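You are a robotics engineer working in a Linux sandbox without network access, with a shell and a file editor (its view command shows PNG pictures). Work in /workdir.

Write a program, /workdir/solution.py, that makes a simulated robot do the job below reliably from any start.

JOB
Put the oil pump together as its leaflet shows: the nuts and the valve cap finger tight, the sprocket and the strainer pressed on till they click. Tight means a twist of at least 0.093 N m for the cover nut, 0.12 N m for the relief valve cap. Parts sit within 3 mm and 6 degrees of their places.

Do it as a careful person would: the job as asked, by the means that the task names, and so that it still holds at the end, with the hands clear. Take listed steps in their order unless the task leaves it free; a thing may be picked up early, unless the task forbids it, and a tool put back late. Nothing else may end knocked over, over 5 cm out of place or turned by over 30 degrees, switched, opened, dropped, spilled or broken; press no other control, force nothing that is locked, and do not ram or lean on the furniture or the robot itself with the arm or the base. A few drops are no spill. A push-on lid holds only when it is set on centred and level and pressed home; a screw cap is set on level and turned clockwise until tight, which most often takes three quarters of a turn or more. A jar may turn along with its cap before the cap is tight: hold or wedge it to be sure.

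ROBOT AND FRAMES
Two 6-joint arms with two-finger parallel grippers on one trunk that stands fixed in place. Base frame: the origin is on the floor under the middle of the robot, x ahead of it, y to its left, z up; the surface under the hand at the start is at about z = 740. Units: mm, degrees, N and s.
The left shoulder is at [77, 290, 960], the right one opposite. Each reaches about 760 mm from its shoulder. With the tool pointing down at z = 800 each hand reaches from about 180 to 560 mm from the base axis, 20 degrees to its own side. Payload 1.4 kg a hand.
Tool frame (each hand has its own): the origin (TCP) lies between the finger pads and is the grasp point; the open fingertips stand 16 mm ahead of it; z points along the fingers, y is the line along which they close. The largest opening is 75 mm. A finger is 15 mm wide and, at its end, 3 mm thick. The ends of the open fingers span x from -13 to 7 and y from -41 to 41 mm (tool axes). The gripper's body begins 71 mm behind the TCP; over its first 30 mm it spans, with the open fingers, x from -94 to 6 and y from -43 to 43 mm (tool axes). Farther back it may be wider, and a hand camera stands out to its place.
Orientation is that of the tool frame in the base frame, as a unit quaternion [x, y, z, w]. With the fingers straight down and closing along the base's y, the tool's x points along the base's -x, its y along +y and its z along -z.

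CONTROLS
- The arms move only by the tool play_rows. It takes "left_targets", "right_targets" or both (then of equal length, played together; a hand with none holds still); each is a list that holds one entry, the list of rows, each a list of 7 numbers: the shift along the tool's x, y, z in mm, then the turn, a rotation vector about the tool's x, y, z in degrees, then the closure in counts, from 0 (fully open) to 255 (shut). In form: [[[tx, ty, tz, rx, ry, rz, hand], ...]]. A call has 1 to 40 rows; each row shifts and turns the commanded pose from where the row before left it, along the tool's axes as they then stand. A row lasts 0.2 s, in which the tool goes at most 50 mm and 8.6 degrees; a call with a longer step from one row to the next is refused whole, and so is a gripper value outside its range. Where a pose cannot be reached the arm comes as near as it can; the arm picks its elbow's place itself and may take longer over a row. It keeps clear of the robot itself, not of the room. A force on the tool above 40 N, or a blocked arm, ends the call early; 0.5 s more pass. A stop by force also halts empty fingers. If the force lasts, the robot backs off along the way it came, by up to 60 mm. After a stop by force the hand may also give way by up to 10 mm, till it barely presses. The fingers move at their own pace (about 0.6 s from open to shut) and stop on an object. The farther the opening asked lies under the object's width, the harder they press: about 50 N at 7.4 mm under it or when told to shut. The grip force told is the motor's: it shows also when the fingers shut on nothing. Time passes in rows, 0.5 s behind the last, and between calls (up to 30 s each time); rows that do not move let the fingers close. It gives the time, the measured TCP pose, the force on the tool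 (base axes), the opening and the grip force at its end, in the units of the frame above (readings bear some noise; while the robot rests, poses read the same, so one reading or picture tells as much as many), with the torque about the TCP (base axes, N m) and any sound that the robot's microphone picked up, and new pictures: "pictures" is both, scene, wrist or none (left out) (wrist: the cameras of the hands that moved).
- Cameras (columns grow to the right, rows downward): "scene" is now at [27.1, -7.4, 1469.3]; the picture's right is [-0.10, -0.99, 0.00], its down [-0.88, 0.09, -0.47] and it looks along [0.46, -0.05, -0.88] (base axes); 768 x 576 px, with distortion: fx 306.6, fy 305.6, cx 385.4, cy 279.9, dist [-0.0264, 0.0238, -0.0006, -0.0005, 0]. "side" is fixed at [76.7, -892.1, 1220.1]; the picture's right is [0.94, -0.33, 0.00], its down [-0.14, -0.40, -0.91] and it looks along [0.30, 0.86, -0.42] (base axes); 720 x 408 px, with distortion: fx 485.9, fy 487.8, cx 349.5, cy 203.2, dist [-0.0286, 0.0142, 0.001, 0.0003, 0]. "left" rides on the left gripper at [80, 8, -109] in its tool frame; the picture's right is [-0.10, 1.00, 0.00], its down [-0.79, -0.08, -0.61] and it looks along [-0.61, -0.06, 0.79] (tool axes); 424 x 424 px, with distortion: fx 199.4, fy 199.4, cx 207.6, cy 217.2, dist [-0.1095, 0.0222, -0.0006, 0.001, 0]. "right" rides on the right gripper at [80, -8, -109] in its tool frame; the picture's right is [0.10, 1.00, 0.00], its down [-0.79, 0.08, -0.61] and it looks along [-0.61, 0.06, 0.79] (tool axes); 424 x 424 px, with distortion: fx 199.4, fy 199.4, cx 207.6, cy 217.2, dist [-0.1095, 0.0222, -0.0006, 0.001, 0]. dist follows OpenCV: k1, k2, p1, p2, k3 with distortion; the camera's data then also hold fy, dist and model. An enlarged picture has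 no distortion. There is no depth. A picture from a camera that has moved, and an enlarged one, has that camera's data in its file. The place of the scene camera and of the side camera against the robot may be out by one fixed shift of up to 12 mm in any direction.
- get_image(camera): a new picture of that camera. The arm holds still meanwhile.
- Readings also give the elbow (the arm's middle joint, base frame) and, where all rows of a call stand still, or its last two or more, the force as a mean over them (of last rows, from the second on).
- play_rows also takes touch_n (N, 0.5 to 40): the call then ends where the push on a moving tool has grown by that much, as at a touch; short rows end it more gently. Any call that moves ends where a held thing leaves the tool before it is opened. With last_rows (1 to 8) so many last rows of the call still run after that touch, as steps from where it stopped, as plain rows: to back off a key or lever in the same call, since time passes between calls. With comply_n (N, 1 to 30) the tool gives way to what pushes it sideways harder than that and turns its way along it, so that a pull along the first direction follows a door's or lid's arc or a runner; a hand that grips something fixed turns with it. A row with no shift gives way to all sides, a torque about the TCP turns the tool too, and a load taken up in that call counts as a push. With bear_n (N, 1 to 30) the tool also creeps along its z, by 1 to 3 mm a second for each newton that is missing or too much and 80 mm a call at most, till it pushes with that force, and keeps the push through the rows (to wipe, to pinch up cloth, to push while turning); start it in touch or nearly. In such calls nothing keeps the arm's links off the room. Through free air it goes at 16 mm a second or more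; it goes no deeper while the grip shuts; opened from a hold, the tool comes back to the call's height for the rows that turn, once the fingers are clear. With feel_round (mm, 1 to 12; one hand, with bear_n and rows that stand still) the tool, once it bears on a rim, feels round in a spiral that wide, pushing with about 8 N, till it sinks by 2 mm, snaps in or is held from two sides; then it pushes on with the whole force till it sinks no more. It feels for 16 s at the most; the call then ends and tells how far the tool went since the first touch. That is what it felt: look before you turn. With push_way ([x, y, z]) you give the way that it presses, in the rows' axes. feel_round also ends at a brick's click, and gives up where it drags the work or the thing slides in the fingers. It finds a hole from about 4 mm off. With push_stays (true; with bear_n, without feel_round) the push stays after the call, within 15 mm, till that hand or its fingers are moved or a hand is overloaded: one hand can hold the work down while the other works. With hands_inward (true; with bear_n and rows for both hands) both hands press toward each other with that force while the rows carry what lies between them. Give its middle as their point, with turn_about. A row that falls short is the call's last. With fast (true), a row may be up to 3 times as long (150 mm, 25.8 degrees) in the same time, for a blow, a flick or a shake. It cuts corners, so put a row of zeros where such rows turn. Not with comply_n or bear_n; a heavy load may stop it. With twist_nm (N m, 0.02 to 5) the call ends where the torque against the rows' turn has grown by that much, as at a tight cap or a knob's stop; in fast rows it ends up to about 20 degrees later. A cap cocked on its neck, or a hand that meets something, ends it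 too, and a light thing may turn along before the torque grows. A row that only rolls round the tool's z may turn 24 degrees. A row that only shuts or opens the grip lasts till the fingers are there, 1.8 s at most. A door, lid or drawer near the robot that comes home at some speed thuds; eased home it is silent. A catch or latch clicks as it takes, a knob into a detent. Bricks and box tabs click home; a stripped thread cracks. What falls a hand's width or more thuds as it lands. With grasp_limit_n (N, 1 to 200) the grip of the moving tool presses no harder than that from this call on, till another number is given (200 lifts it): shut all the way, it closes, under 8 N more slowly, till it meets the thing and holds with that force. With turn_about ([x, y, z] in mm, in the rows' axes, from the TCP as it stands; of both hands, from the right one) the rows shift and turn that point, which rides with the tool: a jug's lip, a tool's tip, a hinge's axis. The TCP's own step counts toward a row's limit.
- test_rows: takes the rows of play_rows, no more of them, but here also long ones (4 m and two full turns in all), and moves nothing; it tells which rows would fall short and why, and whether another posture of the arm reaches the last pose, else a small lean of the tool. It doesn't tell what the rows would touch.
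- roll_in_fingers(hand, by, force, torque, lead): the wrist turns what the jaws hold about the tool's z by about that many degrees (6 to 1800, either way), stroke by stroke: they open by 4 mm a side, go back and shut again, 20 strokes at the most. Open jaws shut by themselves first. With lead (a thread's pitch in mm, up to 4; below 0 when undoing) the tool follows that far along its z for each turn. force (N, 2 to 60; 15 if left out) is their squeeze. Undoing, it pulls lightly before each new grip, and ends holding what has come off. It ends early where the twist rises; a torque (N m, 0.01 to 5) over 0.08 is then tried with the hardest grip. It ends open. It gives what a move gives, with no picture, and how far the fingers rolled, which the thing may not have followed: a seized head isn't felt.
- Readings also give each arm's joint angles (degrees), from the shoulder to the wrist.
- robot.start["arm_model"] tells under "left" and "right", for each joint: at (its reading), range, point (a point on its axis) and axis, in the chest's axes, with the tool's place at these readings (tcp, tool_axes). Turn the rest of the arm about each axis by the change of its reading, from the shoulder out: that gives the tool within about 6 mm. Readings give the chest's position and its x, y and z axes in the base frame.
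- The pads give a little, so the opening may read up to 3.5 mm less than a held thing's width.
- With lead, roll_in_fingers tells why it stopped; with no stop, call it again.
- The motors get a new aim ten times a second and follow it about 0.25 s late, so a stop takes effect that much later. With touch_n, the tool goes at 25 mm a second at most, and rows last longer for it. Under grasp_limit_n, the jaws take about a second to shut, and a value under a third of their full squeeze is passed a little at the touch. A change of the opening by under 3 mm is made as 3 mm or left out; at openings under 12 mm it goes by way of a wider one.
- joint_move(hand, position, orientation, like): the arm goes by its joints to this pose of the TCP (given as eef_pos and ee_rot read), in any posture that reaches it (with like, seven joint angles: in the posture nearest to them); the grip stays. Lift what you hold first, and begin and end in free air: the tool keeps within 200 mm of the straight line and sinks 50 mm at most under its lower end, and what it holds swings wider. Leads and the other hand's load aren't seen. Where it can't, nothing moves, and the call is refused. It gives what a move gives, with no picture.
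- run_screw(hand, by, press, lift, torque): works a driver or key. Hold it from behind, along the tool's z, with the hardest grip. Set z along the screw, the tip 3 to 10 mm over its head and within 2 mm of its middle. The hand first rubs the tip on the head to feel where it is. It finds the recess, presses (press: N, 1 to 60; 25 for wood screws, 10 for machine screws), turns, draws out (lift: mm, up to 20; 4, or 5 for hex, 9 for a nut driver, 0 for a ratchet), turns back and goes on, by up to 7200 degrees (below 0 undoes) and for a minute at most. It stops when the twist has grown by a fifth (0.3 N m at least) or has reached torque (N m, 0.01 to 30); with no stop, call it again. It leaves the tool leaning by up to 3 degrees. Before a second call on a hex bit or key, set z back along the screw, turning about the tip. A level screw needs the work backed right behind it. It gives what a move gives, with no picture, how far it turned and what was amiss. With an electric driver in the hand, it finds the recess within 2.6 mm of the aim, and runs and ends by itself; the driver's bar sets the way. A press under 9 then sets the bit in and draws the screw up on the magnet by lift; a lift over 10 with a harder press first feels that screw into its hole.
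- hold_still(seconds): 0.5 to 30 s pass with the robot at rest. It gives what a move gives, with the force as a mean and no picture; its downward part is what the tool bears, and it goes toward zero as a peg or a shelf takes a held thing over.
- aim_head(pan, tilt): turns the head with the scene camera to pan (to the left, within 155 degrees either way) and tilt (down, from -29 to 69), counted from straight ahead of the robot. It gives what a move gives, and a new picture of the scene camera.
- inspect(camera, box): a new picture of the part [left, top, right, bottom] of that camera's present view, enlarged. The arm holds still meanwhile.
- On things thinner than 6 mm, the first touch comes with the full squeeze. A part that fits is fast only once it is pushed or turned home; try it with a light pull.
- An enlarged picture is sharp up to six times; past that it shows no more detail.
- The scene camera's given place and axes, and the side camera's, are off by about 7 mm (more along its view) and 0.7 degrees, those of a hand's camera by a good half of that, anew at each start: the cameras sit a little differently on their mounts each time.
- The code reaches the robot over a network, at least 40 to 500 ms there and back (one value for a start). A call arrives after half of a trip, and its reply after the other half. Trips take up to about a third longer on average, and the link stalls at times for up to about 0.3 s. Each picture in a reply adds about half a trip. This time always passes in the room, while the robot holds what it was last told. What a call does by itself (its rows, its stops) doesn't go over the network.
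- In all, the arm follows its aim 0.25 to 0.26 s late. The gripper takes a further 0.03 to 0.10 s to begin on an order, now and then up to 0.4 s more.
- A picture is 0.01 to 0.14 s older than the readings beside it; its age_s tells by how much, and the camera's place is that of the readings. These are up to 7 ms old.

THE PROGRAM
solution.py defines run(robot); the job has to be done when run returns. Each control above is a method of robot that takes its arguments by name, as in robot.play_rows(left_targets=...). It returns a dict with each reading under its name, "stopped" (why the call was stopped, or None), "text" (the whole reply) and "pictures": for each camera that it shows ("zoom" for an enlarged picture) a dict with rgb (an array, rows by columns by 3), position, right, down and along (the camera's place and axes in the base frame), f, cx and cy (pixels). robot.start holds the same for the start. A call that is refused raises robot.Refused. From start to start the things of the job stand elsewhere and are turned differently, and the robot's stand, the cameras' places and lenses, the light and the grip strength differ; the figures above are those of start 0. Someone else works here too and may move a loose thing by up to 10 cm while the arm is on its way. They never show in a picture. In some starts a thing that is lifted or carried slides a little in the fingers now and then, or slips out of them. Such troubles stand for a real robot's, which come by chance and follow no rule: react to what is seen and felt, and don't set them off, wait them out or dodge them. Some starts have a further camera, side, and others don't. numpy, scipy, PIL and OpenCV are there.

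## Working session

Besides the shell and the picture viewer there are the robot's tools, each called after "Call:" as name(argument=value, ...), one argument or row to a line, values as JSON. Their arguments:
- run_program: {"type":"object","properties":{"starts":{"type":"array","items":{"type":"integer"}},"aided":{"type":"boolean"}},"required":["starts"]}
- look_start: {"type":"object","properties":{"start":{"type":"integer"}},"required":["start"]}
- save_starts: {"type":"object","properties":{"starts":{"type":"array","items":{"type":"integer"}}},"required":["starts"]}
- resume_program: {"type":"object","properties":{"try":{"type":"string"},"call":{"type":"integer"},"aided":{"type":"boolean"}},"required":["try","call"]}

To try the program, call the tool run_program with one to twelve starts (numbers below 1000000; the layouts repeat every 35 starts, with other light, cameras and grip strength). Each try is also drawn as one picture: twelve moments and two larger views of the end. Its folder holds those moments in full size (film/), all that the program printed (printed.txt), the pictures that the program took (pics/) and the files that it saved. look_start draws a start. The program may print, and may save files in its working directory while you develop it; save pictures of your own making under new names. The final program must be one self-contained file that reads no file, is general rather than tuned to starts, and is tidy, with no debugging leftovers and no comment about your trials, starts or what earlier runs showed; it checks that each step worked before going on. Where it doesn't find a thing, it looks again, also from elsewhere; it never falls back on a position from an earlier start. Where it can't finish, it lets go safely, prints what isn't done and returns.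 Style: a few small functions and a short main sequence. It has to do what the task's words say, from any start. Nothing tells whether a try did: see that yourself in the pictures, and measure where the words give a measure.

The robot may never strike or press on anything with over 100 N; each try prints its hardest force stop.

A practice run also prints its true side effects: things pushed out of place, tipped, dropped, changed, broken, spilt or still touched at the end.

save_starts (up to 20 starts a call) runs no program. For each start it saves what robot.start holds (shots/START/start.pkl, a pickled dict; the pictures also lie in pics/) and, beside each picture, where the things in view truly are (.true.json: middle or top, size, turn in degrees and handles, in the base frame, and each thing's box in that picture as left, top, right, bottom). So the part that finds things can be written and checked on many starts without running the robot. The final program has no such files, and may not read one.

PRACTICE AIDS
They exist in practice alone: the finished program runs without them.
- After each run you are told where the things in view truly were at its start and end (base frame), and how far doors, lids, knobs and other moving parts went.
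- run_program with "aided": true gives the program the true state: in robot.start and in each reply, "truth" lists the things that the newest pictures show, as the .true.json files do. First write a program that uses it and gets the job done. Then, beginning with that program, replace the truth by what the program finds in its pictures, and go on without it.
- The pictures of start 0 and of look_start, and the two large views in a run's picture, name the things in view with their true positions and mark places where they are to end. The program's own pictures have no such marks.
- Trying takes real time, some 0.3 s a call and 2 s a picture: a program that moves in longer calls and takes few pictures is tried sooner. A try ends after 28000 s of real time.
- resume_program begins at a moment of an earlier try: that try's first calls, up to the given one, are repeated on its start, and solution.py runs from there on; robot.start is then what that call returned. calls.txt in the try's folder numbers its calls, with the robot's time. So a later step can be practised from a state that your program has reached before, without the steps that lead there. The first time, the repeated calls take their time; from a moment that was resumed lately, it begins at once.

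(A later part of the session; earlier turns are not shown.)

```bash
cd /workdir; wc -l src/*.py; cat src/25_parts.py src/50_plan.py
```

```text
   86 src/10_geom.py
  125 src/20_shapes.py
  106 src/25_parts.py
  209 src/30_view.py
  230 src/40_arm.py
  219 src/50_plan.py
  163 src/55_find.py
   84 src/60_calibrate.py
  583 src/70_skills.py
   54 src/90_main.py
 1859 total
# ---------------------------------------------------------------- the pump and its parts

STUDS = ((47, 0), (-46, 30), (-46, -30))
DRIVE_X, IDLER_X, VALVE_X, SOCKET_X = -16, 16, 94, -92
FLOOR_Z, DECK_Z, STUD_Z, VALVE_Z, SOCKET_Z = 26.3, 51.0, 68.2, 72.0, 52.0
CASING = oblong(116, 84, 10)
TEETH = toothed(8, [(10.35, 2.2), (15.8, 2.6), (19.65, 0.9)])


@dataclass(eq=False)
class Kind:
    """A kind of thing.  Its shape repeats every period degrees about z (0: round).  The fingers
    close on grip = (x, z, width), at multiples of flats degrees (0: anywhere), with squeeze N;
    spare grips only serve to shift it while it lies.  It rests at one of the tilts, or propped."""
    name: str
    shape: Shape
    period: float = 360
    grip: tuple = None
    flats: float = 0
    squeeze: float = 200
    colour: str = "grey"
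    tilts: tuple = (0,)
    propped: tuple = ()
    spare: tuple = ()

    def variants(self, T, count=6):
        """The frame, turned about its z in steps that cover the shape's period."""
        return list(T @ spin(2, np.arange(count) * self.period / count)) if 0 < self.period < 180 else [T]

    def stances(self, tilt):
        """Its frames when it rests at a tilt on level 0, facing all ways within half a turn."""
        if tilt % 180 == 0:
            T = raised(spin(1, tilt), self.shape.prisms[-1].z1 * (tilt != 0))
            return self.variants(T) if self.period < 180 else list(spin(2, np.arange(0, 360, 15)) @ T)
        T = max(self.variants(spin(1, tilt), 4), key=self.shape.lowest)
        return list(spin(2, np.arange(0, 180, 15)) @ raised(T, -self.shape.lowest(T)))


BODY = Kind("pump body", Shape([
    Prism(0, 11.2, box(-124.85, 124.85, -59.85, 59.85), foot=None),
    Prism(11.2, FLOOR_Z, CASING, top=None),
    Prism(FLOOR_Z, DECK_Z, CASING, foot=None, holes=[oblong(73, 41, 20.5, 9)]),
    Prism(FLOOR_Z, 51.3, disc(4.7, IDLER_X, n=16), top=0.8),
    Prism(11.2, VALVE_Z, disc(16.9, VALVE_X, n=32), holes=[disc(8.2, VALVE_X)], mouth=1.55),
    Prism(11.2, SOCKET_Z, disc(16.9, SOCKET_X, n=32), holes=[disc(9.2, SOCKET_X)], mouth=1.55),
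    *(Prism(DECK_Z, STUD_Z, disc(3.9, *stud, n=16), top=0.8, foot=None) for stud in STUDS)], step=2), colour="blue")
DRIVE = Kind("drive gear", Shape([
    Prism(0, 10, disc(6), top=None, foot=1.3), Prism(10, 34.8, TEETH),
    Prism(34.8, 83.2, disc(6), top=1.5)]), 45, (0, 65, 12), tilts=(0, 90, 108), spare=((0, 42, 12), (0, 15, 38.5)))
IDLER = Kind("idler gear", Shape([
    Prism(0, 25, TEETH, holes=[disc(5.4)], mouth=1.15)]), 45, (0, 13, 38.5), 22.5, tilts=(0, 90))
COVER = Kind("cover", Shape([
    Prism(1.7, 7.9, CASING, holes=[disc(4.75, *stud) for stud in STUDS]),
    Prism(7.9, 30, disc(13.95, DRIVE_X), holes=[disc(6.5, DRIVE_X)])], step=2), 360, (DRIVE_X, 19, 27.6))
NUT = Kind("nut", Shape([
    Prism(0.2, 1.8, disc(8.85), top=0.4),
    Prism(1.8, 12.8, hexagon(13), holes=[disc(4.3)])], step=0.8), 60, (0, 4.5, 13), 60, colour="brass", tilts=(0, 97, 180))
PLUNGER = Kind("plunger", Shape([
    Prism(0, 22, disc(8), top=0.55, foot=2)], step=0.8), 0, (0, 12.5, 16), colour="brass", tilts=(0, 90, 180))
SPRING = Kind("spring", Shape([
    Prism(1, 27, disc(7), holes=[disc(4.9)])], step=1), 0, (0, 16, 14), squeeze=15, colour="red", tilts=(0, 90))
CAP = Kind("valve cap", Shape([
    Prism(0, 6.5, disc(7.8), top=None, foot=1), Prism(6.5, 8.55, disc(13.6)),
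    Prism(8.55, 19.5, hexagon(22)[::-1, ::-1], top=1.05)], step=1), 60, (0, 11.5, 22.5), 60, tilts=(0, 46, 104, 180))
SPROCKET = Kind("sprocket", Shape([
    Prism(0.2, 5.1, toothed(18, [(22.65, 2.9), (27, 0.78)])),
    Prism(5.1, 19.8, disc(12), top=1.95)]), 20, (0, 8, 24), tilts=(0, 135, 180), propped=(22, 36))
STRAINER = Kind("strainer", Shape([
    Prism(0, 7.2, disc(9), foot=1.1), Prism(7.2, 11, disc(9), foot=None),
    Prism(11, 50, disc(9), foot=None), Prism(55.8, 68.2, disc(24.2, n=36), top=1.45)]), 0, (0, 56, 48),
    tilts=(0, 74, 180), spare=((0, 30, 18), (0, 18, 18)))
GEAR_BOARD = Kind("gear board", Shape([Prism(0, 18, oblong(224, 80, 3, 3))], step=4), 180, colour="wood")
VALVE_BOARD = Kind("valve board", Shape([Prism(0, 24, oblong(230, 64, 3, 3))], step=4), 180, colour="wood")
LEAFLET = Kind("leaflet", Shape([Prism(0, 13.25 * k, box(9.65 * (k - 11), 97, -212, 212)) for k in range(1, 21)], step=99))
CAR = Kind("car", Shape([Prism(0, z, box(-1500, x, y, 900)) for x, y, z in (
    (260, -5, 130), (260, 20, 230), (260, 55, 290), (80, 110, 760))], step=999))


@dataclass(eq=False)
class Thing:
    kind: Kind
    pose: np.ndarray
    fitted: bool = False
    held: np.ndarray = None
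    origin: np.ndarray = None

    @property
    def middle(self):
        return apply(self.pose, self.kind.shape.middle)

    @property
    def solid(self):
        return self.kind.shape.prisms, self.pose

    @property
    def points(self):
        return apply(self.pose, self.kind.shape.points)

    def gap(self, other):
        return norm(other.middle - self.middle) - (other.kind.shape.size + self.kind.shape.size) / 2


PLATFORM = Thing(Kind("platform", Shape([Prism(0, 852, box(-100, 166, -452, 452))], step=200)), np.eye(4))
EAVES = [Prism(835, 860, box(-100, 192, -474, 474))], np.eye(4)  # how far the platform may get into a view


# ---------------------------------------------------------------- planning

PITCHES = np.array([0, 8, -8, 16, -16, 24, -24, 31, -31, 37, -37, 43, -42, -46, -52, -58])
ROLLS = np.array([0, 15, -15, 30, -30, 40, -40, 50, -50])
GAP = 5
HOVER = 30


class Relief:
    """The heights of the table and of the things on it, on a millimetre grid."""
    CORNER, SIZE = np.array([-200, -1000]), np.array([1250, 1900])

    def __init__(self, things):
        corners = [apply(thing.pose, prism.corners) for thing in things for prism in thing.kind.shape.prisms]
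        self.fine = np.full(self.SIZE[::-1], TABLE_Z, np.float32)
        for points in sorted(corners, key=lambda points: points[:, 2].max()):
            hull = cv2.convexHull(np.round(points[:, :2] - self.CORNER).astype(np.int32))
            cv2.fillConvexPoly(self.fine, hull, points[:, 2].max())
        self.near, self.coarse = (cv2.dilate(self.fine, np.ones((n, n), np.uint8)) for n in (7, 23))

    def above(self, heights, frames, points):
        """For each frame, how far the lowest of its points stays above the heights."""
        x, y, z = np.moveaxis(frames[..., :3, :3] @ points.T + frames[..., :3, 3:], -2, 0)
        i, j = (np.clip(v - c + 0.5, 0, n - 1).astype(int) for v, c, n in zip((x, y), self.CORNER, self.SIZE))
        return (z - heights[j, i]).min(-1)

    def headroom(self, tools, carried):
        """How far the hand, and points that ride with it, stay above everything, low things unseen included."""
        return self.above(np.maximum(self.coarse, TABLE_Z + 30), tools, np.vstack([PALM, carried]))


def grasps(thing, grip, step=15):
    """Tool frames, in the thing's frame, that hold it at a grip: a row for each turn about its axis."""
    (x, low, width), axis = grip, thing.pose[:3, 2]
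    if abs(axis[2]) > 0.99:
        flats = thing.kind.flats or step
        turns = np.add.outer(np.arange(0, 360, flats), (0, -15, 15) if flats == 60 else (0,)).ravel()
        headings = np.array([yaw_of(thing.pose)])
    else:
        turns, headings = ROLLS, np.degrees(np.arctan2(axis[1], axis[0])) + np.array([0, 180])
    held = (frame(turn=thing.pose[:3, :3].T) @ spin(2, headings[:, None]) @ spin(1, 180 + PITCHES)).reshape(-1, 4, 4)
    tips = np.array([(7, 0, 15), (7, 0, 6), (-4.5, 0, 15), (-15.5, 0, 2)])
    held[:, :3, 3] = (0, 0, low) - held[:, :3, :3] @ PINCH
    held[:, 2, 3] -= (held[:, 2, :3] @ (tips - PINCH).T).min(1)
    lowest = ((thing.pose @ held)[:, 2] @ np.c_[tips, np.ones(len(tips))].T).min(1)
    held[:, :3, 3] += np.maximum(TABLE_Z + 2 - lowest, 0)[:, None] * thing.pose[2, :3]
    return frame((x, 0, 0)) @ spin(2, turns[:, None]) @ held[~fouls(thing.kind, held, width)]


def fouls(kind, held, width):
    """In which grasps the fingers would meet a wider part of the thing before they reach its grip."""
    x, y, z = np.moveaxis(held[:, :3, :3] @ finger_points(round(width)).T + held[:, :3, 3:], 1, 0)
    met = np.zeros(x.shape, bool)
    for prism in kind.shape.prisms:
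        radius = prism.outline[:, 1].max()
        met |= (radius > width / 2 + GAP) & (np.hypot(x, y) < radius + 1) & (z > prism.z0 - 1.5) & (z < prism.z1 + 1.5)
    return met.any(1)


def backed(tool, height):
    """The tool, drawn back from between its jaws till it is that much higher."""
    way = UP - tool[2, 1] * tool[:3, 1]
    return frame(height * way / way[2]) @ tool


def askew(kind, grasp):
    """By how many degrees the jaws stand off the thing's flats in these grasps."""
    closing = np.degrees(np.arctan2(grasp[..., 1, 1], grasp[..., 0, 1]))
    return wrap(closing - 90, kind.flats) if kind.flats else 0 * closing


def effort(arm, tools, width, relief, rise=HOVER):
    """How awkward it is to lower the hand to each of these poses; infinite where it cannot be done."""
    q = np.array([arm.solve(tools), arm.solve(raised(tools, rise))])
    room = leeway(q).min(0)
    cost, fit = np.full(room.shape, np.inf), room > 1.5
    tools, points = tools[fit], finger_points(round(min(width + 2 * GAP, OPEN)))
    palm, swept = relief.above(relief.coarse, tools, PALM), np.vstack([points, finger_points(round(width))])
    free = (relief.above(relief.fine, tools, swept) > 0.5) & (relief.above(relief.near, tools, PALM) > 2) & (palm > -12)
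    tight = 4 * (relief.above(relief.near, tools, points) < 0.5) + np.maximum(20 - palm, 0) ** 2 / 18
    lean = np.degrees(np.arccos(np.clip(-tools[:, 2, 2], -1, 1)))
    posture = 16 / room[fit] + (np.maximum(55 - q[:, fit, 2].min(0), 0) / 8) ** 2 + (lean / 22) ** 2
    blind = relief.above(relief.fine, tools, SIGHT) < 0
    cost[fit] = np.where(free, posture + tight + 5 * blind + 12 * abs(tools[:, 2, 1]), np.inf)
    return cost


@dataclass
class Transfer:
    """An arm takes a thing by a grip, at the grasp (tool frame in the thing's), and brings it to the goal."""
    cost: float
    arm: Arm = None
    thing: Thing = None
    grip: tuple = None
    grasp: np.ndarray = None
    goal: np.ndarray = None


def cost_of(transfer):
    return transfer.cost


def transfers(bench, thing, goals, relief, grips, keyed=False, rise=HOVER, turns=(0,)):
    """For each goal, the easiest way to bring the thing there in one go and to give it the turns.
    Unless the goals are keyed, the thing may arrive turned anyhow about its axis."""
    best = [Transfer(np.inf)] * len(goals)
    for arm, grip in product(bench.arms, grips):
        held = grasps(thing, grip)
        taking = effort(arm, thing.pose @ held, grip[2], relief) + abs(askew(thing.kind, held)) / 4
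        taking += 3 * (grip != thing.kind.grip) + bench.whim * RANDOM.random(taking.shape[1])
        fit = np.isfinite(taking) & (keyed | (taking == taking.min(0)))
        if fit.any():
            held, taking = held[fit], taking[fit]
            spins = spin(2, (not keyed) * -np.degrees(np.arctan2(held[:, 1, 2], held[:, 0, 2])))
            tools = goals[:, None, None] @ spin(2, turns)[:, None] @ spins @ held
            costs = taking + effort(arm, tools, grip[2], relief, rise).max(1)
            best = [min(known, Transfer(row[k], arm, thing, grip, held[k], goal @ spins[k]), key=cost_of)
                    for known, row, k, goal in zip(best, costs, costs.argmin(1), goals)]
    return best


def free_spots(table, relief, radius):
    """A few empty places well within the table's outline, near the robot and far from the things."""
    room = cv2.distanceTransform((relief.fine == TABLE_Z).astype(np.uint8), cv2.DIST_L2, 3)
    spots = [np.array(p) for p in product(range(230, 600, 10), range(-500, 500, 10))
             if cv2.pointPolygonTest(table, p, True) > radius + 50]
    spots = [(min(room[tuple((p - relief.CORNER)[::-1])] - radius, 60) - norm(p - (330, 0)) / 8, p) for p in spots
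             if room[tuple((p - relief.CORNER)[::-1])] > radius + 12]
    chosen = []
    for _, p in sorted(spots, key=lambda spot: -spot[0]):
        if all(norm(p - other) > 90 for other in chosen):
            chosen.append(p)
    return chosen[:5]


def shifts(bench, thing):
    """The ways to put a thing down on a free spot, no more tilted than it is, the easiest first."""
    kind, relief, found = thing.kind, bench.relief(thing), []
    spots = free_spots(bench.table, relief, kind.shape.size / 2)
    for spot, tilt in product(spots, [tilt for tilt in kind.tilts if tilt < tilt_of(thing.pose) + 10]):
        stance = kind.stances(tilt)[0]
        stance = frame((*-apply(stance, kind.shape.middle)[:2], 0)) @ stance
        poses = frame((*spot, TABLE_Z)) @ spin(2, np.arange(0, 360, 24)) @ stance
        ways = transfers(bench, thing, poses, relief, (kind.grip, *kind.spare * (tilt > 0)))
        found += [min(ways, key=cost_of)] if tilt % 180 == 0 and kind.period < 360 else ways
    return sorted((way for way in found if way.cost < np.inf), key=cost_of)


def plan(bench, thing, goals, *needs):
    """The first transfer on the thing's easiest way to a goal, and whether it ends there.
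    Where two transfers will not do, it rights the thing as far as it can, or clears its neighbour away."""
    relief, grips = bench.relief(thing), [thing.kind.grip]
    best = direct = min(transfers(bench, thing, goals, relief, grips, *needs), key=cost_of)
    for first in shifts(bench, thing) if direct.cost > 14 else []:
        if first.cost + 9 < best.cost:
            then = min(transfers(bench, Thing(thing.kind, first.goal), goals, relief, grips, *needs), key=cost_of)
            first.cost += 8 + min(then.cost, 200 + tilt_of(first.goal))
            best = min(best, first, key=cost_of)
    for other in bench.besides(thing) if best.cost == np.inf else []:
        if other.kind.grip and not other.fitted and other.gap(thing) < 25:
            best = min([best, *shifts(bench, other)], key=cost_of)
    if best.cost == np.inf:
        raise Trouble(f"no way was found to bring the {thing.kind.name} to its place")
    return best, best is direct


def too_far(arm, thing, relief):
    """Whether a thing stands so far off that the arm could take it only at full stretch, if at all.
    The idler, which is wide and slides well, is allowed less stretch than the others."""
    distance, elbow = (615, STRETCHED + 5) if thing.kind is IDLER else (650, STRETCHED - 4)
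    tools = thing.pose @ grasps(thing, thing.kind.grip).reshape(-1, 4, 4)
    easy = np.isfinite(effort(arm, tools, thing.kind.grip[2], relief)) & (arm.solve(tools)[:, 2] > elbow)
    return norm((thing.pose - arm.foot)[:2, 3]) > distance and not easy.any()


def pull(arm, thing, relief):
    """The tool's pose in which a fingertip's corner dips into a thing's top, and a free way towards the arm."""
    top, tips = apply(thing.pose, (thing.kind.grip[0], 0, thing.kind.shape.prisms[-1].z1)), finger_points(0)
    out, uniform, n = unit((top - arm.foot[:3, 3]) * (1, 1, 0)), RANDOM.uniform, 3000
    ways = [apply(spin(2, angle), -28 * out) for angle in (0, 15, -15, 30, -30, 45, -45)]
    rooms = [relief.above(relief.fine, np.array([frame(u * way) @ thing.pose for u in (0.5, 1, 1.5)]),
                          thing.kind.shape.points).mean() for way in ways]
    way = ways[np.argmax(np.minimum(rooms, -4))]
    yaws = np.degrees(np.arctan2(out[1], out[0])) + uniform(-15, 15, n)
    tools = spin(2, yaws) @ spin(1, uniform(110, 140, n)) @ spin(2, uniform(-100, 100, n))
    lowest = tips[(tools[:, 2, :3] @ tips.T).argmin(1)]
    tools[:, :3, 3] = top + 4 * out - (tools[:, :3, :3] @ lowest[..., None])[..., 0]
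    costs = np.max([effort(arm, frame(u * way) @ tools, 0, relief) for u in (0, 0.5, 1)], 0)
    costs += 3 * np.fmax(STRETCHED + 6 - arm.solve(tools)[:, 2], 0) + 60 * (abs(tools[:, 2, 0]) < 0.5)
    if costs.min() == np.inf:
        raise Trouble(f"the {thing.kind.name} is out of reach")
    return tools[costs.argmin()], way


def riders(arm):
    """Points of the fingers and of what they hold, in the tool frame."""
    held = apply(arm.load.held, arm.load.kind.shape.points[::7]) if arm.load else np.zeros((0, 3))
    return np.vstack([finger_points(round(arm.width)), held])


def travel(arm, q, relief):
    """Moves an arm to joint angles, no higher over the things than it needs."""
    ends, carried = np.array([arm.q, arm.reachable(q)]), riders(arm)
    places, rooms = arm.tool(ends)[:, None, :3, 3], relief.headroom(arm.tool(ends), carried).clip(4)[:, None]
    ways = []
    for lift, out in sorted(product((0, 3, 6, 10, 14, 19, 25, 32, 40), (0, 10, 22)), key=sum):
        high = np.clip(ends + (0, -lift, -out, 0.7 * (lift + out), 0, 0), LOWEST, HIGHEST)
        across = np.linspace(*high, 80)
        tools = arm.tool(across)
        needed = np.minimum((rooms - 2 + norm(tools[:, :3, 3] - places, axis=2) / 2).min(0), 25)
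        ways.append((min((relief.headroom(tools, carried) - needed).min(), camera_room(across).min()), high))
        if ways[-1][0] >= 0:
            break
    way = eased([arm.q, *max(ways, key=lambda way: way[0])[1], q])
    drift = twist(inv(forward(arm.q)) @ arm.aim)
    fading = np.linspace(1, 0, len(way) + 1)[1:]
    arm.play([T @ frame(u * drift[:3], u * drift[3:]) for T, u in zip(way, fading)], rest=2)
    if arm.stopped or abs(arm.q - q).max() > 5:
        raise Trouble(f"the {arm.name} arm did not arrive: {arm.stopped or 'it was held up'}")
```

```bash
cd /workdir; cat src/70_skills.py src/90_main.py
```

```text
# ---------------------------------------------------------------- the bench

PARTS = (DRIVE, IDLER, COVER, NUT, NUT, NUT, PLUNGER, SPRING, CAP, SPROCKET, STRAINER)


class Bench:
    """The arms and what is known of the table and the things on it."""

    def __init__(self, robot):
        self.robot, self.arms = robot, [Arm(robot, "left"), Arm(robot, "right")]
        self.body, self.things, self.fixtures, self.table = None, [], [PLATFORM], None
        self.correction = np.eye(4)  # of the scene camera's given frame
        self.whim = 0  # how much chance has a say in the choice of grasps and viewpoints

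    @property
    def fitted(self):
        return [thing for thing in self.things if thing.fitted]

    def besides(self, thing):
        return [other for other in self.things if other is not thing]

    def relief(self, without=None):
        return Relief(self.fixtures + self.besides(without))

    def screens(self, thing):
        """The solids that may hide some of a thing."""
        return [EAVES] + [other.solid for other in self.besides(thing) if other.gap(thing) < 90]

    def park(self, *arms):
        for arm in arms:
            if abs(arm.q - arm.parking).max() > 3:
                travel(arm, arm.parking, self.relief())

    def move(self, arm, q):
        """Takes an arm to joint angles, once the other is out of its way."""
        self.park(*(other for other in self.arms if other is not arm))
        travel(arm, q, self.relief(arm.load))

    def hover(self, arm, tool, height):
        """Brings the tool over a pose, as near to that height above it as the arm reaches.
        Beside a taller thing it comes straight down from above that."""
        heights = np.r_[height:height + 80:5, height:height / 4:-3]
        tools = np.array([backed(tool, h) for h in heights])
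        fit, room = leeway(arm.solve(tools)) > 0, self.relief(arm.load).headroom(tools, riders(arm))
        if not fit.any():
            raise Trouble(f"the {arm.name} arm cannot reach that far")
        top = heights[fit][room[fit].clip(None, 0).argmax()]
        self.move(arm, arm.solve(backed(tool, top)))
        if top > height + 5:
            arm.approach([backed(tool, h) for h in np.linspace(top - 5, height, 2 + int((top - height) / 25))])

    def overlook(self, points, distance, screens=(), slant=0):
        """Brings a hand's camera above some points, slant mm aside, to where the screens hide few of them.
        Returns its arm."""
        relief, middle, offers = self.relief(), points.mean(0), []
        for arm in self.arms:
            postures, eyes = viewpoints(arm, middle, relief, (distance, distance + 150), 15)
            costs = abs(norm(eyes[:, :2], axis=1) - slant) + eyes[:, 2] / 3 + norm(postures - arm.q, axis=1) / 8
            order = np.argsort(costs)
            offers += [(costs[k] + 500 * blocked(screens, points, middle + eyes[k]).mean(), arm, postures[k])
                       for k in (*order[:3], *order[3:600:15])]
        if not offers:
            raise Trouble("no hand's camera can be brought to see that place")
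        _, arm, q = min(offers, key=lambda offer: offer[0] + 20 * self.whim * RANDOM.random())
        self.move(arm, q)
        if arm.closure:
            arm.open_to(OPEN)
        return arm


def place_body(bench, view, area):
    """Finds the body.  At first sight it also sets the scene camera right, for it stands level on the table."""
    pose = find_body(view, area, bench.body and bench.body.pose)
    level = frame((*pose[:2, 3], TABLE_Z), (0, 0, yaw_of(pose)))
    if bench.body is None:
        bench.body, bench.correction = Thing(BODY, level), level @ inv(pose)
        view.camera = bench.correction @ view.camera
    elif norm(twist(inv(bench.body.pose) @ level) * (1, 1, 1, 2, 2, 2)) > 3:
        shift = level @ inv(bench.body.pose)
        for thing in bench.body, *bench.fitted:
            thing.pose = shift @ thing.pose
        for arm in bench.arms:
            arm.calibrated = False


def survey(bench):
    """Finds the body and everything around it with the scene camera, with the arms turned aside."""
    bench.park(*bench.arms)
    for arm in bench.arms:
        arm.play(eased([arm.q, arm.parking * (2, 1, 1, 1, 1, 1)]))
    view = overview(bench.robot)
    bench.park(*bench.arms)
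    view.camera = bench.correction @ view.camera
    outline, area = find_table(view)
    area &= ~view.covered([PLATFORM.solid], 15)
    leaflets = find_leaflet(view, area)
    area &= ~view.covered([thing.solid for thing in leaflets])
    place_body(bench, view, area)
    bench.table = np.float32(view.on_level(outline, TABLE_Z)[:, :2])
    bench.fixtures = [PLATFORM, find_car(bench.table), *leaflets]
    known = [bench.body, *bench.fitted, *find_boards(view, area)]
    view.screens = [thing.solid for thing in (PLATFORM, *known)]
    wanted = list(PARTS)
    for thing in bench.fitted:
        wanted.remove(thing.kind)
    bench.things = known + find_parts(view, wanted, known, area)


def past_fingers(view, arm):
    return ~view.covered([(fingers(arm.width), arm.pose)], 8)


def examine(bench, thing):
    """Looks closely at how a part rests, and at what stands next to it.  Returns whether it is there."""
    kind, others = thing.kind, bench.besides(thing)
    for slant in 0, 90:
        arm = bench.overlook(thing.points[::20], 170 + kind.shape.size / 2, bench.screens(thing), slant)
        view = arm.look(thing.middle, kind.shape.size + 80, bench.screens(thing))
        mask = past_fingers(view, arm) & unexplained(view, kind.colour, others)
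        sides_only = unit(view.eye - thing.middle)[2] < 0.6  # they take on the table's colour
        score, pose = recognise(view, kind, view.pixels(thing.middle), 20, others, mask, 0.35 if sides_only else 0.2)
        if score > 0.7:
            break
    else:
        return False
    thing.pose = pose
    for other in others:
        if other is not bench.body and not other.fitted and norm(other.middle - thing.middle) < 200:
            view.screens[1:] = bench.screens(other)
            score, pose = view.locate(other.kind.shape, [other.pose], 6, (3, 3, 0.01, 0.01, 0.01, 1), keep=1)
            other.pose = pose if score > 0.4 else other.pose
    return True


def hideouts(bench):
    """Where to look for a part: behind and at the known things first, then all over the table,
    whose near side may have been hidden by the robot."""
    big = [thing.middle[:2] for thing in bench.things if thing.kind.grip is None]
    leaning = [thing.middle[:2] for thing in bench.things if thing.kind.propped and tilt_of(thing.pose) > 10]
    grid = [np.array((x, y)) for x, y in product(range(70, 800, 160), range(-800, 801, 160))
            if max(cv2.pointPolygonTest(bench.table, (x + 240 * hidden, y), True) for hidden in (0, abs(y) > 450)) > -60]
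    return [np.array([*p, TABLE_Z]) for p in [p + 50 * unit(p) for p in big] + leaning + sorted(grid, key=norm)]


def search(bench, kind):
    """Looks for a part with the hands' cameras."""
    for point in hideouts(bench):
        with suppress(Trouble):
            arm = bench.overlook(point[None], 220)
            view = arm.look(point, 280, [thing.solid for thing in bench.things + bench.fixtures])
            for thing in find_parts(view, [kind], bench.things, past_fingers(view, arm)):
                bench.things.append(thing)
                if examine(bench, thing):
                    return thing
                bench.things.remove(thing)
    raise Trouble(f"the {kind.name} is not found")


# ---------------------------------------------------------------- handling

def end_on(view, T, shape):
    """Whether a long shape is seen along its axis, which hides how it leans."""
    return shape.size > 60 and abs(unit(view.eye - apply(T, shape.middle)) @ T[:3, 2]) > 0.955


def spot(bench, arm, thing):
    """Corrects a resting thing's pose to where the hand's camera sees it from here."""
    shape = thing.kind.shape
    view = arm.look(thing.middle, shape.size + 20, bench.screens(thing))
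    upright = abs(thing.pose[2, 2]) > 0.998
    fixed = not upright and end_on(view, thing.pose, shape)
    lean = 0.2 if upright or fixed else 3
    slack, shown = (15, 15, 1, lean, lean, 0.2 if fixed else 15), view.shows(shape, thing.pose)
    score, pose = view.locate(shape, thing.kind.variants(thing.pose), 10 if shown > 0.6 else 4, slack)
    if score > 0.28 and shown > 0.3:
        thing.pose = pose
    elif shown > 0.6:
        raise Trouble(f"the {thing.kind.name} is not where it was")


def regard(bench, arm):
    """Looks at the thing in the hand and corrects how it is held."""
    thing = arm.load
    shape, thing.pose = thing.kind.shape, arm.pose @ thing.held
    view = arm.look(thing.middle, shape.size + 16, bench.screens(thing))
    lean = 0.1 if end_on(view, thing.pose, shape) else 3
    slack, axes = (3, 1, 1, min(lean, 1), lean, lean), arm.pose[:3, :3]
    score, pose = view.locate(shape, view.depths(thing.pose, 4, 3), 6, slack, axes, level=False)
    if score < 0.45:
        slid = [turned_about(T, apply(arm.pose, PINCH), angle * axes[:, 1])
                for T in view.depths(thing.pose, 8, 5) for angle in (0, -7, 7, -15, 15)]
        second = view.locate(shape, slid, 12, slack, axes, level=False)
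        score, pose = second if second[0] > score + 0.05 else (score, pose)
    clear = view.shows(shape, thing.pose) > 0.45
    if arm.width < 4 or clear and score < 0.24:
        raise Trouble(f"the {thing.kind.name} is not seen in the hand")
    if clear:
        thing.pose, thing.held = pose, inv(arm.pose) @ pose


def nearest_grasp(thing, grip, tool):
    """The tool's pose, of all that hold a thing at a grip, which comes nearest to a given one."""
    tools = thing.pose @ grasps(thing, grip, 3).reshape(-1, 4, 4)
    return tools[np.argmax((tools[:, :3, :3] * tool[:3, :3]).sum((1, 2)))]


def clasp(arm, thing, grip):
    """Shuts the jaws on a thing, which centres it and lays it flat against the pads."""
    x, z, width = grip
    arm.open_to(0, grasp_limit_n=thing.kind.squeeze)
    if abs(arm.width - width) > 5:
        raise Trouble(f"the fingers missed the {thing.kind.name}")
    held = inv(arm.pose) @ thing.pose
    point, axis = apply(held, (x, 0, z)), held[:3, 2]
    held = frame((0, -point[1], 0)) @ turned_about(held, point, np.degrees(np.cross(axis, unit(axis * (1, 0, 1)))))
    arm.load, thing.held = thing, held @ spin(2, askew(thing.kind, inv(held)))


def release(arm):
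    """Lets go of the held thing where it is."""
    arm.load.pose, arm.load = arm.pose @ arm.load.held, None
    arm.ease()
    arm.open_to(arm.width + 2 * GAP + 1)


def close_in(arm, tool, heights):
    """Lowers the open jaws to a grasp."""
    arm.approach([backed(tool, height) for height in heights])
    for _ in range(4):
        miss = apply(arm.pose, PINCH) - apply(tool, PINCH)
        if norm(miss) < 2.2 or arm.stopped:
            break
        arm.slide(frame(0.35 * miss) @ tool)
    if norm(apply(arm.pose, PINCH) - apply(tool, PINCH)) > 5:
        raise Trouble(f"something is in the way of the {arm.name} hand")


def take(bench, transfer):
    """Picks a thing up and lifts it clear of what is around it."""
    arm, thing, tool = transfer.arm, transfer.thing, transfer.thing.pose @ transfer.grasp
    arm.open_to(transfer.grip[2] + 2 * GAP)
    bench.hover(arm, tool, HOVER)
    spot(bench, arm, thing)
    close_in(arm, nearest_grasp(thing, transfer.grip, tool), (18, 8, 0))
    clasp(arm, thing, transfer.grip)
    thing.origin, relief = thing.pose, bench.relief(thing)
    arm.rise(HOVER - min(relief.above(relief.fine, thing.pose, thing.kind.shape.points), 0))
    regard(bench, arm)


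def feed(arm, goal, mouth=np.inf):
    """Lowers the held thing to a pose, or till it rests on something.  Above the height
    mouth it is steered over that pose.  Returns by how much it misses the pose."""
    held, rests = arm.load.held, 0
    for _ in range(24):
        pose = arm.pose @ held
        miss, steered, resting = (pose - goal)[:3, 3], pose[2, 3] > mouth - 3, arm.lag > 7
        rests += resting
        if arm.stopped or rests > 4 or (miss[2] < 1 or resting) and not (steered and norm(miss[:2]) > 0.7):
            break
        step = 0 if resting else np.clip(miss[2], 0, 6 if steered else 10)
        arm.slide(raised(raised(goal, miss[2]) if steered else pose, -step) @ inv(held), 3, held[:3, 3])
    return (arm.pose @ held - goal)[:3, 3]


def set_down(bench, arm, goal):
    """Puts the held thing down at a pose."""
    tool = goal @ inv(arm.load.held)
    bench.hover(arm, tool, HOVER)
    arm.approach([raised(tool, 15), raised(tool, 7)])
    feed(arm, raised(goal, -8), -np.inf)
    thing = arm.load
    release(arm)
    arm.slide(backed(arm.pose, HOVER))
    thing.pose = goal


def drag(bench, thing):
    """Draws a squat thing a little nearer, with a fingertip that bears on the rim of its hole."""
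    arm = min(bench.arms, key=lambda arm: norm((thing.pose - arm.foot)[:2, 3]))
    (tool, way), expected = pull(arm, thing, bench.relief(thing)), thing.middle
    arm.open_to(0)
    bench.hover(arm, raised(tool, 20), 15)
    spot(bench, arm, thing)
    tool = frame(thing.middle - expected) @ tool
    arm.approach([raised(tool, height) for height in (20, 10, 3)])
    for u in np.linspace(0, 1, 4):
        arm.push(frame(u * way) @ tool, PINCH, 3.5)
    thing.pose = frame(way / 2) @ thing.pose
    arm.ease()
    arm.rise(HOVER)


# ---------------------------------------------------------------- assembling

TWIST = 0.2


@dataclass(eq=False)
class Place:
    """Where on the body a part goes.  The heights are those of the part's foot: where it first comes
    near anything, where it goes in, as far as the hand takes it, and home.  It fits every period degrees
    from yaw (0: anyhow).  It is screwed home if it has a thread's lead, and pressed home if it clicks."""
    kind: Kind
    x: float
    y: float
    clear: float
    mouth: float
    release: float
    home: float
    period: float = 0
    yaw: float = 0
    lead: float = 0
    clicks: bool = False
    part: Thing = None
    fast: bool = False

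    def at(self, z, yaw=0):
        return frame((self.x, self.y, z), (0, 0, self.yaw + yaw))


def fetch(bench, thing, place):
    """Picks a part up, by way of a better spot if need be, and holds it over its place.  Returns the arm."""
    goals = np.array([bench.body.pose @ place.at(place.release, yaw) for yaw in np.arange(0, 360, place.period or 10)])
    rise = max(place.clear, DECK_Z) + 20 - place.release
    for _ in range(9):
        if not examine(bench, thing):
            raise Trouble(f"the {thing.kind.name} is not where it was")
        squat = thing.kind in (IDLER, COVER, NUT, SPROCKET) and tilt_of(thing.pose) < 5
        if squat and all(too_far(arm, thing, bench.relief(thing)) for arm in bench.arms):
            drag(bench, thing)
            continue
        transfer, final = plan(bench, thing, goals, place.period > 0, rise, (0, -40, -80) if place.lead else (0,))
        take(bench, transfer)
        arm, held = transfer.arm, transfer.thing.held
        goal = matched(transfer.goal, transfer.goal @ transfer.grasp @ held, place.period * final)
        if final:
            bench.hover(arm, goal @ inv(held), rise)
            return arm
        set_down(bench, arm, goal)
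    raise Trouble(f"the {thing.kind.name} could not be brought to its place")


def sight_body(bench, arm, place):
    """The body's pose as the hand's camera sees it from here."""
    screens = [other.solid for other in bench.things if other.fitted or other is arm.load]
    view = arm.look(apply(bench.body.pose, (0.8 * place.x, place.y, DECK_Z)), 190, screens)
    if view.shows(BODY.shape, bench.body.pose) < 0.08:
        return bench.body.pose
    for slack in 2, 5:
        score, pose = view.locate(BODY.shape, [bench.body.pose], 3 * slack, np.repeat((slack, slack / 10), 3), level=False)
        if score > 0.3:
            return pose
    raise Trouble("the pump body is not seen")


def aim(bench, arm, place):
    """The pose, as the hand's camera sees it from here, in which the held part stands on the body's level 0."""
    regard(bench, arm)
    return matched(sight_body(bench, arm, place) @ place.at(0), arm.load.pose, place.period)


def start_thread(bench, arm):
    """Gives the held part its first turn, while it rests on its thread; a shorter one if the arm has to stretch."""
    axis, angles = (arm.pose @ arm.load.held)[:3, 3], np.arange(10, 181, 10)
    tools = np.array([turned_about(arm.pose, axis, (0, 0, -angle)) for angle in angles])
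    q, relief = arm.solve(tools), bench.relief(arm.load)
    free = (leeway(q) > 2) & ((q[:, 2] > STRETCHED) | (angles <= 70)) & (relief.above(relief.coarse, tools, PALM) > 0)
    if free[0]:
        arm.swing(axis, -angles[np.cumprod(free).sum() - 1], 2, twist_nm=TWIST)


def astray(bench, arm, place):
    """Whether the held part is seen off its thread.  Otherwise it may have caught and must not be pulled."""
    arm.ease()
    with suppress(Trouble):
        miss = (raised(aim(bench, arm, place), place.release) - arm.load.pose)[:3, 3]
        return norm(miss[:2]) > 4.5 or abs(miss[2]) > 7
    return False


def insert(bench, arm, place):
    """Lets the held part down into its place as far as it goes with a light push."""
    thing, relief = arm.load, bench.relief(arm.load)
    for _ in range(4):
        for heights in (14, 9), (4,):
            base = aim(bench, arm, place)
            arm.approach([raised(base, place.clear + height) @ inv(thing.held) for height in heights], thing.held[:3, 3])
        lowest = 2 - relief.above(relief.fine, base @ inv(thing.held), finger_points(round(arm.width + 2)))
        depth = max(place.release, lowest)
        over = 6 * (lowest < place.release - 2 and (place.home == place.release or place.lead > 0))
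        goal = raised(base, depth - over)
        miss = feed(arm, goal, base[2, 3] + place.mouth)
        for radius in 3, 5:
            if miss[2] - over > 2.5:
                arm.wiggle(radius, radius * 1.5 * (place.period > 0))
                miss = feed(arm, goal)
        down = miss[2] - over <= 2.5 and depth < place.mouth and norm(miss[:2]) < (1.5 if place.lead else 8)
        if down and place.lead:
            start_thread(bench, arm)
            miss = (arm.pose @ thing.held - goal)[:3, 3]
            down = miss[2] - over <= 3 and norm(miss[:2]) < 4 or not astray(bench, arm, place)
        if down:
            return
        arm.ease()
        arm.slide(matched(raised(base, place.clear + 20), arm.pose @ thing.held, place.period) @ inv(thing.held))
        if place.lead:
            arm.swing(base[:3, 3], wrap(yaw_of(thing.pose) - yaw_of(arm.pose @ thing.held) - 90) + 90)
    raise Trouble(f"the {thing.kind.name} does not go into its place")


def press(arm, place):
    """Presses the held part straight down, ever harder.  Returns whether it clicked."""
    tool, arm.clicked, sunk = arm.pose, False, 0
    point = apply(arm.load.held, (0, 0, place.kind.grip[1]))
    for force in range(4, 33, 4):
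        arm.push(raised(tool, -sunk), point, force)
        sunk = apply(tool, point)[2] - apply(arm.pose, point)[2]
        if arm.clicked or arm.stopped or sunk > place.release - place.home + 4 + 0.35 * force:
            break
    return arm.clicked


def put_in(bench, thing, place):
    """Brings a loose part to its place and leaves it there.  Returns the arm."""
    arm = fetch(bench, thing, place)
    try:
        insert(bench, arm, place)
        thing.fitted = True
        place.fast = place.clicks and tilt_of(arm.pose) > 148 and press(arm, place)
        release(arm)
    finally:
        if thing.fitted or arm.width < 4:
            place.part, thing.fitted = thing, True
            thing.pose = matched(bench.body.pose @ place.at(place.home), thing.pose)
    arm.rise(HOVER)
    return arm


def settle(bench, arm, place):
    """Looks how the part sits in its place.  Returns how far it is above home, or None if it is not seen."""
    thing, body = place.part, sight_body(bench, arm, place)
    shape, yaw = thing.kind.shape, yaw_of(inv(body @ place.at(0)) @ thing.pose)
    top = max(place.release, min(place.mouth, place.home + 25)) + 2
    guesses = [T for z in np.arange(place.home, top, 3) for T in thing.kind.variants(body @ place.at(z, yaw), 3)]
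    middle = apply(body @ place.at((place.home + top) / 2), shape.middle)
    view = arm.look(middle, shape.size + 10 + top - place.home, bench.screens(thing))
    score, pose = view.locate(shape, guesses, 1.5, (0.3, 0.3, 3, 1, 1, 8), level=False)
    if score < 0.38 or view.shows(shape, pose) < 0.15:
        return None
    thing.pose = bench.body.pose @ inv(body) @ pose
    return (inv(body) @ pose)[2, 3] - place.home


def in_bore(bench, place):
    """Whether the part's colour shows down in the valve's bore."""
    mouth = bench.body.pose @ place.at(VALVE_Z)
    view = bench.overlook(mouth[None, :3, 3], 170).look(mouth[:3, 3], 150)
    bore = view.covered([([Prism(0, 0.1, disc(11))], mouth)])
    return view.colours[place.kind.colour][bore].mean() > 0.05


def seated(bench, arm, place):
    """How far the part is above home, seen by an arm that is there, or else from above.
    If it is not in its place after all, it counts as loose again."""
    thing = place.part
    if place.kind in (PLUNGER, SPRING):
        high = 0 if in_bore(bench, place) or in_bore(bench, place) else None
    else:
        high = arm and settle(bench, arm, place)
        for slant in 70, 110:
            if high is None:
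                high = settle(bench, bench.overlook(thing.points[::20], 190, bench.screens(thing), slant), place)
    if high is None:
        place.part, place.fast, thing.fitted = None, False, False
        raise Trouble(f"the {thing.kind.name} is not seen in its place")
    return high


def station(bench, place, lengths):
    """The arm, and its grasp on the part at home, that suit best for turning the part to that
    grasp through one of the lengths, in degrees.  Returns these three."""
    home, step = Thing(place.kind, bench.body.pose @ place.at(place.home)), 10
    tools = home.pose @ spin(2, np.arange(0, 360, step))[:, None] @ grasps(home, place.kind.grip)[0]
    relief, best = bench.relief(place.part), (np.inf,)
    for arm in bench.arms:
        efforts = effort(arm, tools, place.kind.grip[2], relief)
        for length in lengths:
            costs = np.max([np.roll(efforts, -k, 0) for k in range(length // step + 1)], 0) + 400 / max(length, 60)
            if costs.min() < best[0]:
                best = costs.min(), arm, tools[np.unravel_index(costs.argmin(), costs.shape)], length
    if best[0] == np.inf:
        raise Trouble(f"no way was found to reach the {place.kind.name} in its place")
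    return best[1:]


def heading(tool):
    """The direction on the table, in degrees, along which the jaws close."""
    return np.degrees(np.arctan2(tool[1, 1], tool[0, 1]))


def tighten(bench, place, high):
    """Screws a part down, stroke by stroke, till it twice resists the twist at its seat."""
    arm, last, length = station(bench, place, (60, 120, 180))
    thing, axis, tight = place.part, (bench.body.pose @ place.at(0))[:3, 3], 0
    opening = thing.kind.grip[2] + 2 * GAP + 2
    arm.open_to(opening)
    for stroke in range(int(2 * 360 * (place.mouth - place.home) / place.lead / length)):
        angle = (yaw_of(thing.pose) + 90 - heading(last) - 8) % 60 + 8 + (length - 60) * (not tight)
        start = raised(turned_about(last, axis, (0, 0, angle)), high)
        if stroke:
            arm.swing(axis, angle - (heading(arm.pose) - heading(last) + 60) % 360 + 60)
        else:
            bench.hover(arm, start, HOVER)
        close_in(arm, start, (0,) if stroke else (16, 6, 0))
        clasp(arm, thing, thing.kind.grip)
        before = heading(arm.pose)
        arm.swing(axis, -angle, 4 * (place.home + high > place.release - 1), twist_nm=TWIST)
        stopped, turned = arm.stopped, (before - heading(arm.pose) + 20) % 360 - 20
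        thing.pose, arm.load = turned_about(thing.pose, axis, (0, 0, heading(arm.pose) - 90 - yaw_of(thing.pose))), None
        arm.open_to(opening)
        seen = settle(bench, arm, place) if stopped or stroke % 2 else None
        high = high - place.lead * turned / 360 if seen is None else seen
        tight = tight + 1 if "torque" in str(stopped) and high < 1.5 else 0
        if tight == 2:
            break
    arm.rise(HOVER)
    return tight == 2


def press_again(bench, place, high):
    """Takes a new hold of a part that has not clicked and presses it.  Returns whether it clicked."""
    arm, tool, _ = station(bench, place, (0,))
    arm.open_to(place.kind.grip[2] + 2 * GAP)
    bench.hover(arm, raised(tool, high), HOVER)
    close_in(arm, raised(tool, high), (16, 6, 0))
    clasp(arm, place.part, place.kind.grip)
    clicked = press(arm, place)
    release(arm)
    arm.rise(HOVER)
    return clicked


def choose(bench, place):
    """A loose part for a place: the nearest of its kind.  After trouble, only those seen from close by count."""
    if place.kind is IDLER:
        drive = next(thing for thing in bench.things if thing.kind is DRIVE)
        place.yaw = 22.5 - yaw_of(inv(bench.body.pose) @ drive.pose)
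    loose = [thing for thing in bench.things if thing.kind is place.kind and not thing.fitted]
    if bench.whim:
        phantoms = [thing for thing in loose if not examine(bench, thing)]
        bench.things, loose = ([thing for thing in things if thing not in phantoms] for things in (bench.things, loose))
    return min(loose or [search(bench, place.kind)], key=lambda thing: norm(thing.middle - bench.body.middle))


def mount(bench, place):
    """Puts a part in its place, unless one is there, and makes sure that it is home."""
    arm = None if place.part else put_in(bench, choose(bench, place), place)
    high = seated(bench, arm, place)
    if place.lead:
        place.fast = tighten(bench, place, high)
    elif place.clicks:
        place.fast = place.fast or press_again(bench, place, high)
    else:
        place.fast = high < 2.5
    if not place.fast:
        raise Trouble(f"the {place.kind.name} is not home")


def leaflet():
    """The places, in the order in which they are filled."""
    return [Place(DRIVE, DRIVE_X, 0, 41.3, FLOOR_Z, 16.2, 16.2),
            Place(IDLER, IDLER_X, 0, 51.3, 51.3, 40, FLOOR_Z, period=45),
            Place(COVER, 0, 0, 99.5, 66.5, 52, 52, period=360),
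            *(Place(NUT, *stud, STUD_Z, STUD_Z, 67, 60.5, lead=1.25) for stud in STUDS),
            Place(PLUNGER, VALVE_X, 0, VALVE_Z, VALVE_Z, 62, 16),
            Place(SPRING, VALVE_X, 0, 71, 71, 58, 38),
            Place(CAP, VALVE_X, 0, VALVE_Z, VALVE_Z, 70.5, 66, lead=1.5),
            Place(SPROCKET, DRIVE_X, 0, 99.5, 99.5, 89, 83.3, clicks=True),
            Place(STRAINER, SOCKET_X, 0, SOCKET_Z, SOCKET_Z, 39, 32, clicks=True)]



# ---------------------------------------------------------------- the job

def clear_hands(bench):
    """After trouble: ends any push, puts back what a hand carries, and lifts the hands clear."""
    for arm in bench.arms:
        if abs(arm.q - arm.parking).max() > 5 or arm.load:
            arm.ease()
            if arm.load and arm.width > 4 and not arm.load.fitted:
                with suppress(Trouble):
                    arm.rise(15)
                    set_down(bench, arm, arm.load.origin)
            arm.load = None
            arm.open_to(arm.width + 2 * GAP)
            with suppress(Trouble):
                arm.rise(HOVER)


def prepare(bench):
    """Looks the table over, and calibrates the arms that need it."""
    survey(bench)
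    for arm in bench.arms:
        if not arm.calibrated:
            calibrate(arm, bench.body, bench.relief(), [thing.solid for thing in bench.fitted])
            bench.park(arm)
    bench.fixtures[0] = find_platform(bench.arms)


def fill(bench, place):
    """Fills a place.  After trouble it looks at everything anew and tries again.  Returns whether it worked."""
    for attempt in range(8):
        bench.whim = 2 * max(attempt - 1, 0)
        try:
            if attempt or bench.body is None:
                prepare(bench)
            mount(bench, place)
            return True
        except (Trouble, bench.robot.Refused) as trouble:
            print(f"Attempt {attempt + 1} at the {place.kind.name}: {trouble}.")
            with suppress(Trouble, bench.robot.Refused):
                clear_hands(bench)
    return False


def run(robot):
    bench, places = Bench(robot), leaflet()
    for place in places:
        if not fill(bench, place):
            break
    with suppress(Trouble, robot.Refused):
        bench.park(*bench.arms)
    undone = [place.kind.name for place in places if not place.fast]
    print(f"Not done: {', '.join(undone)}." if undone else "The oil pump is assembled.")
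```

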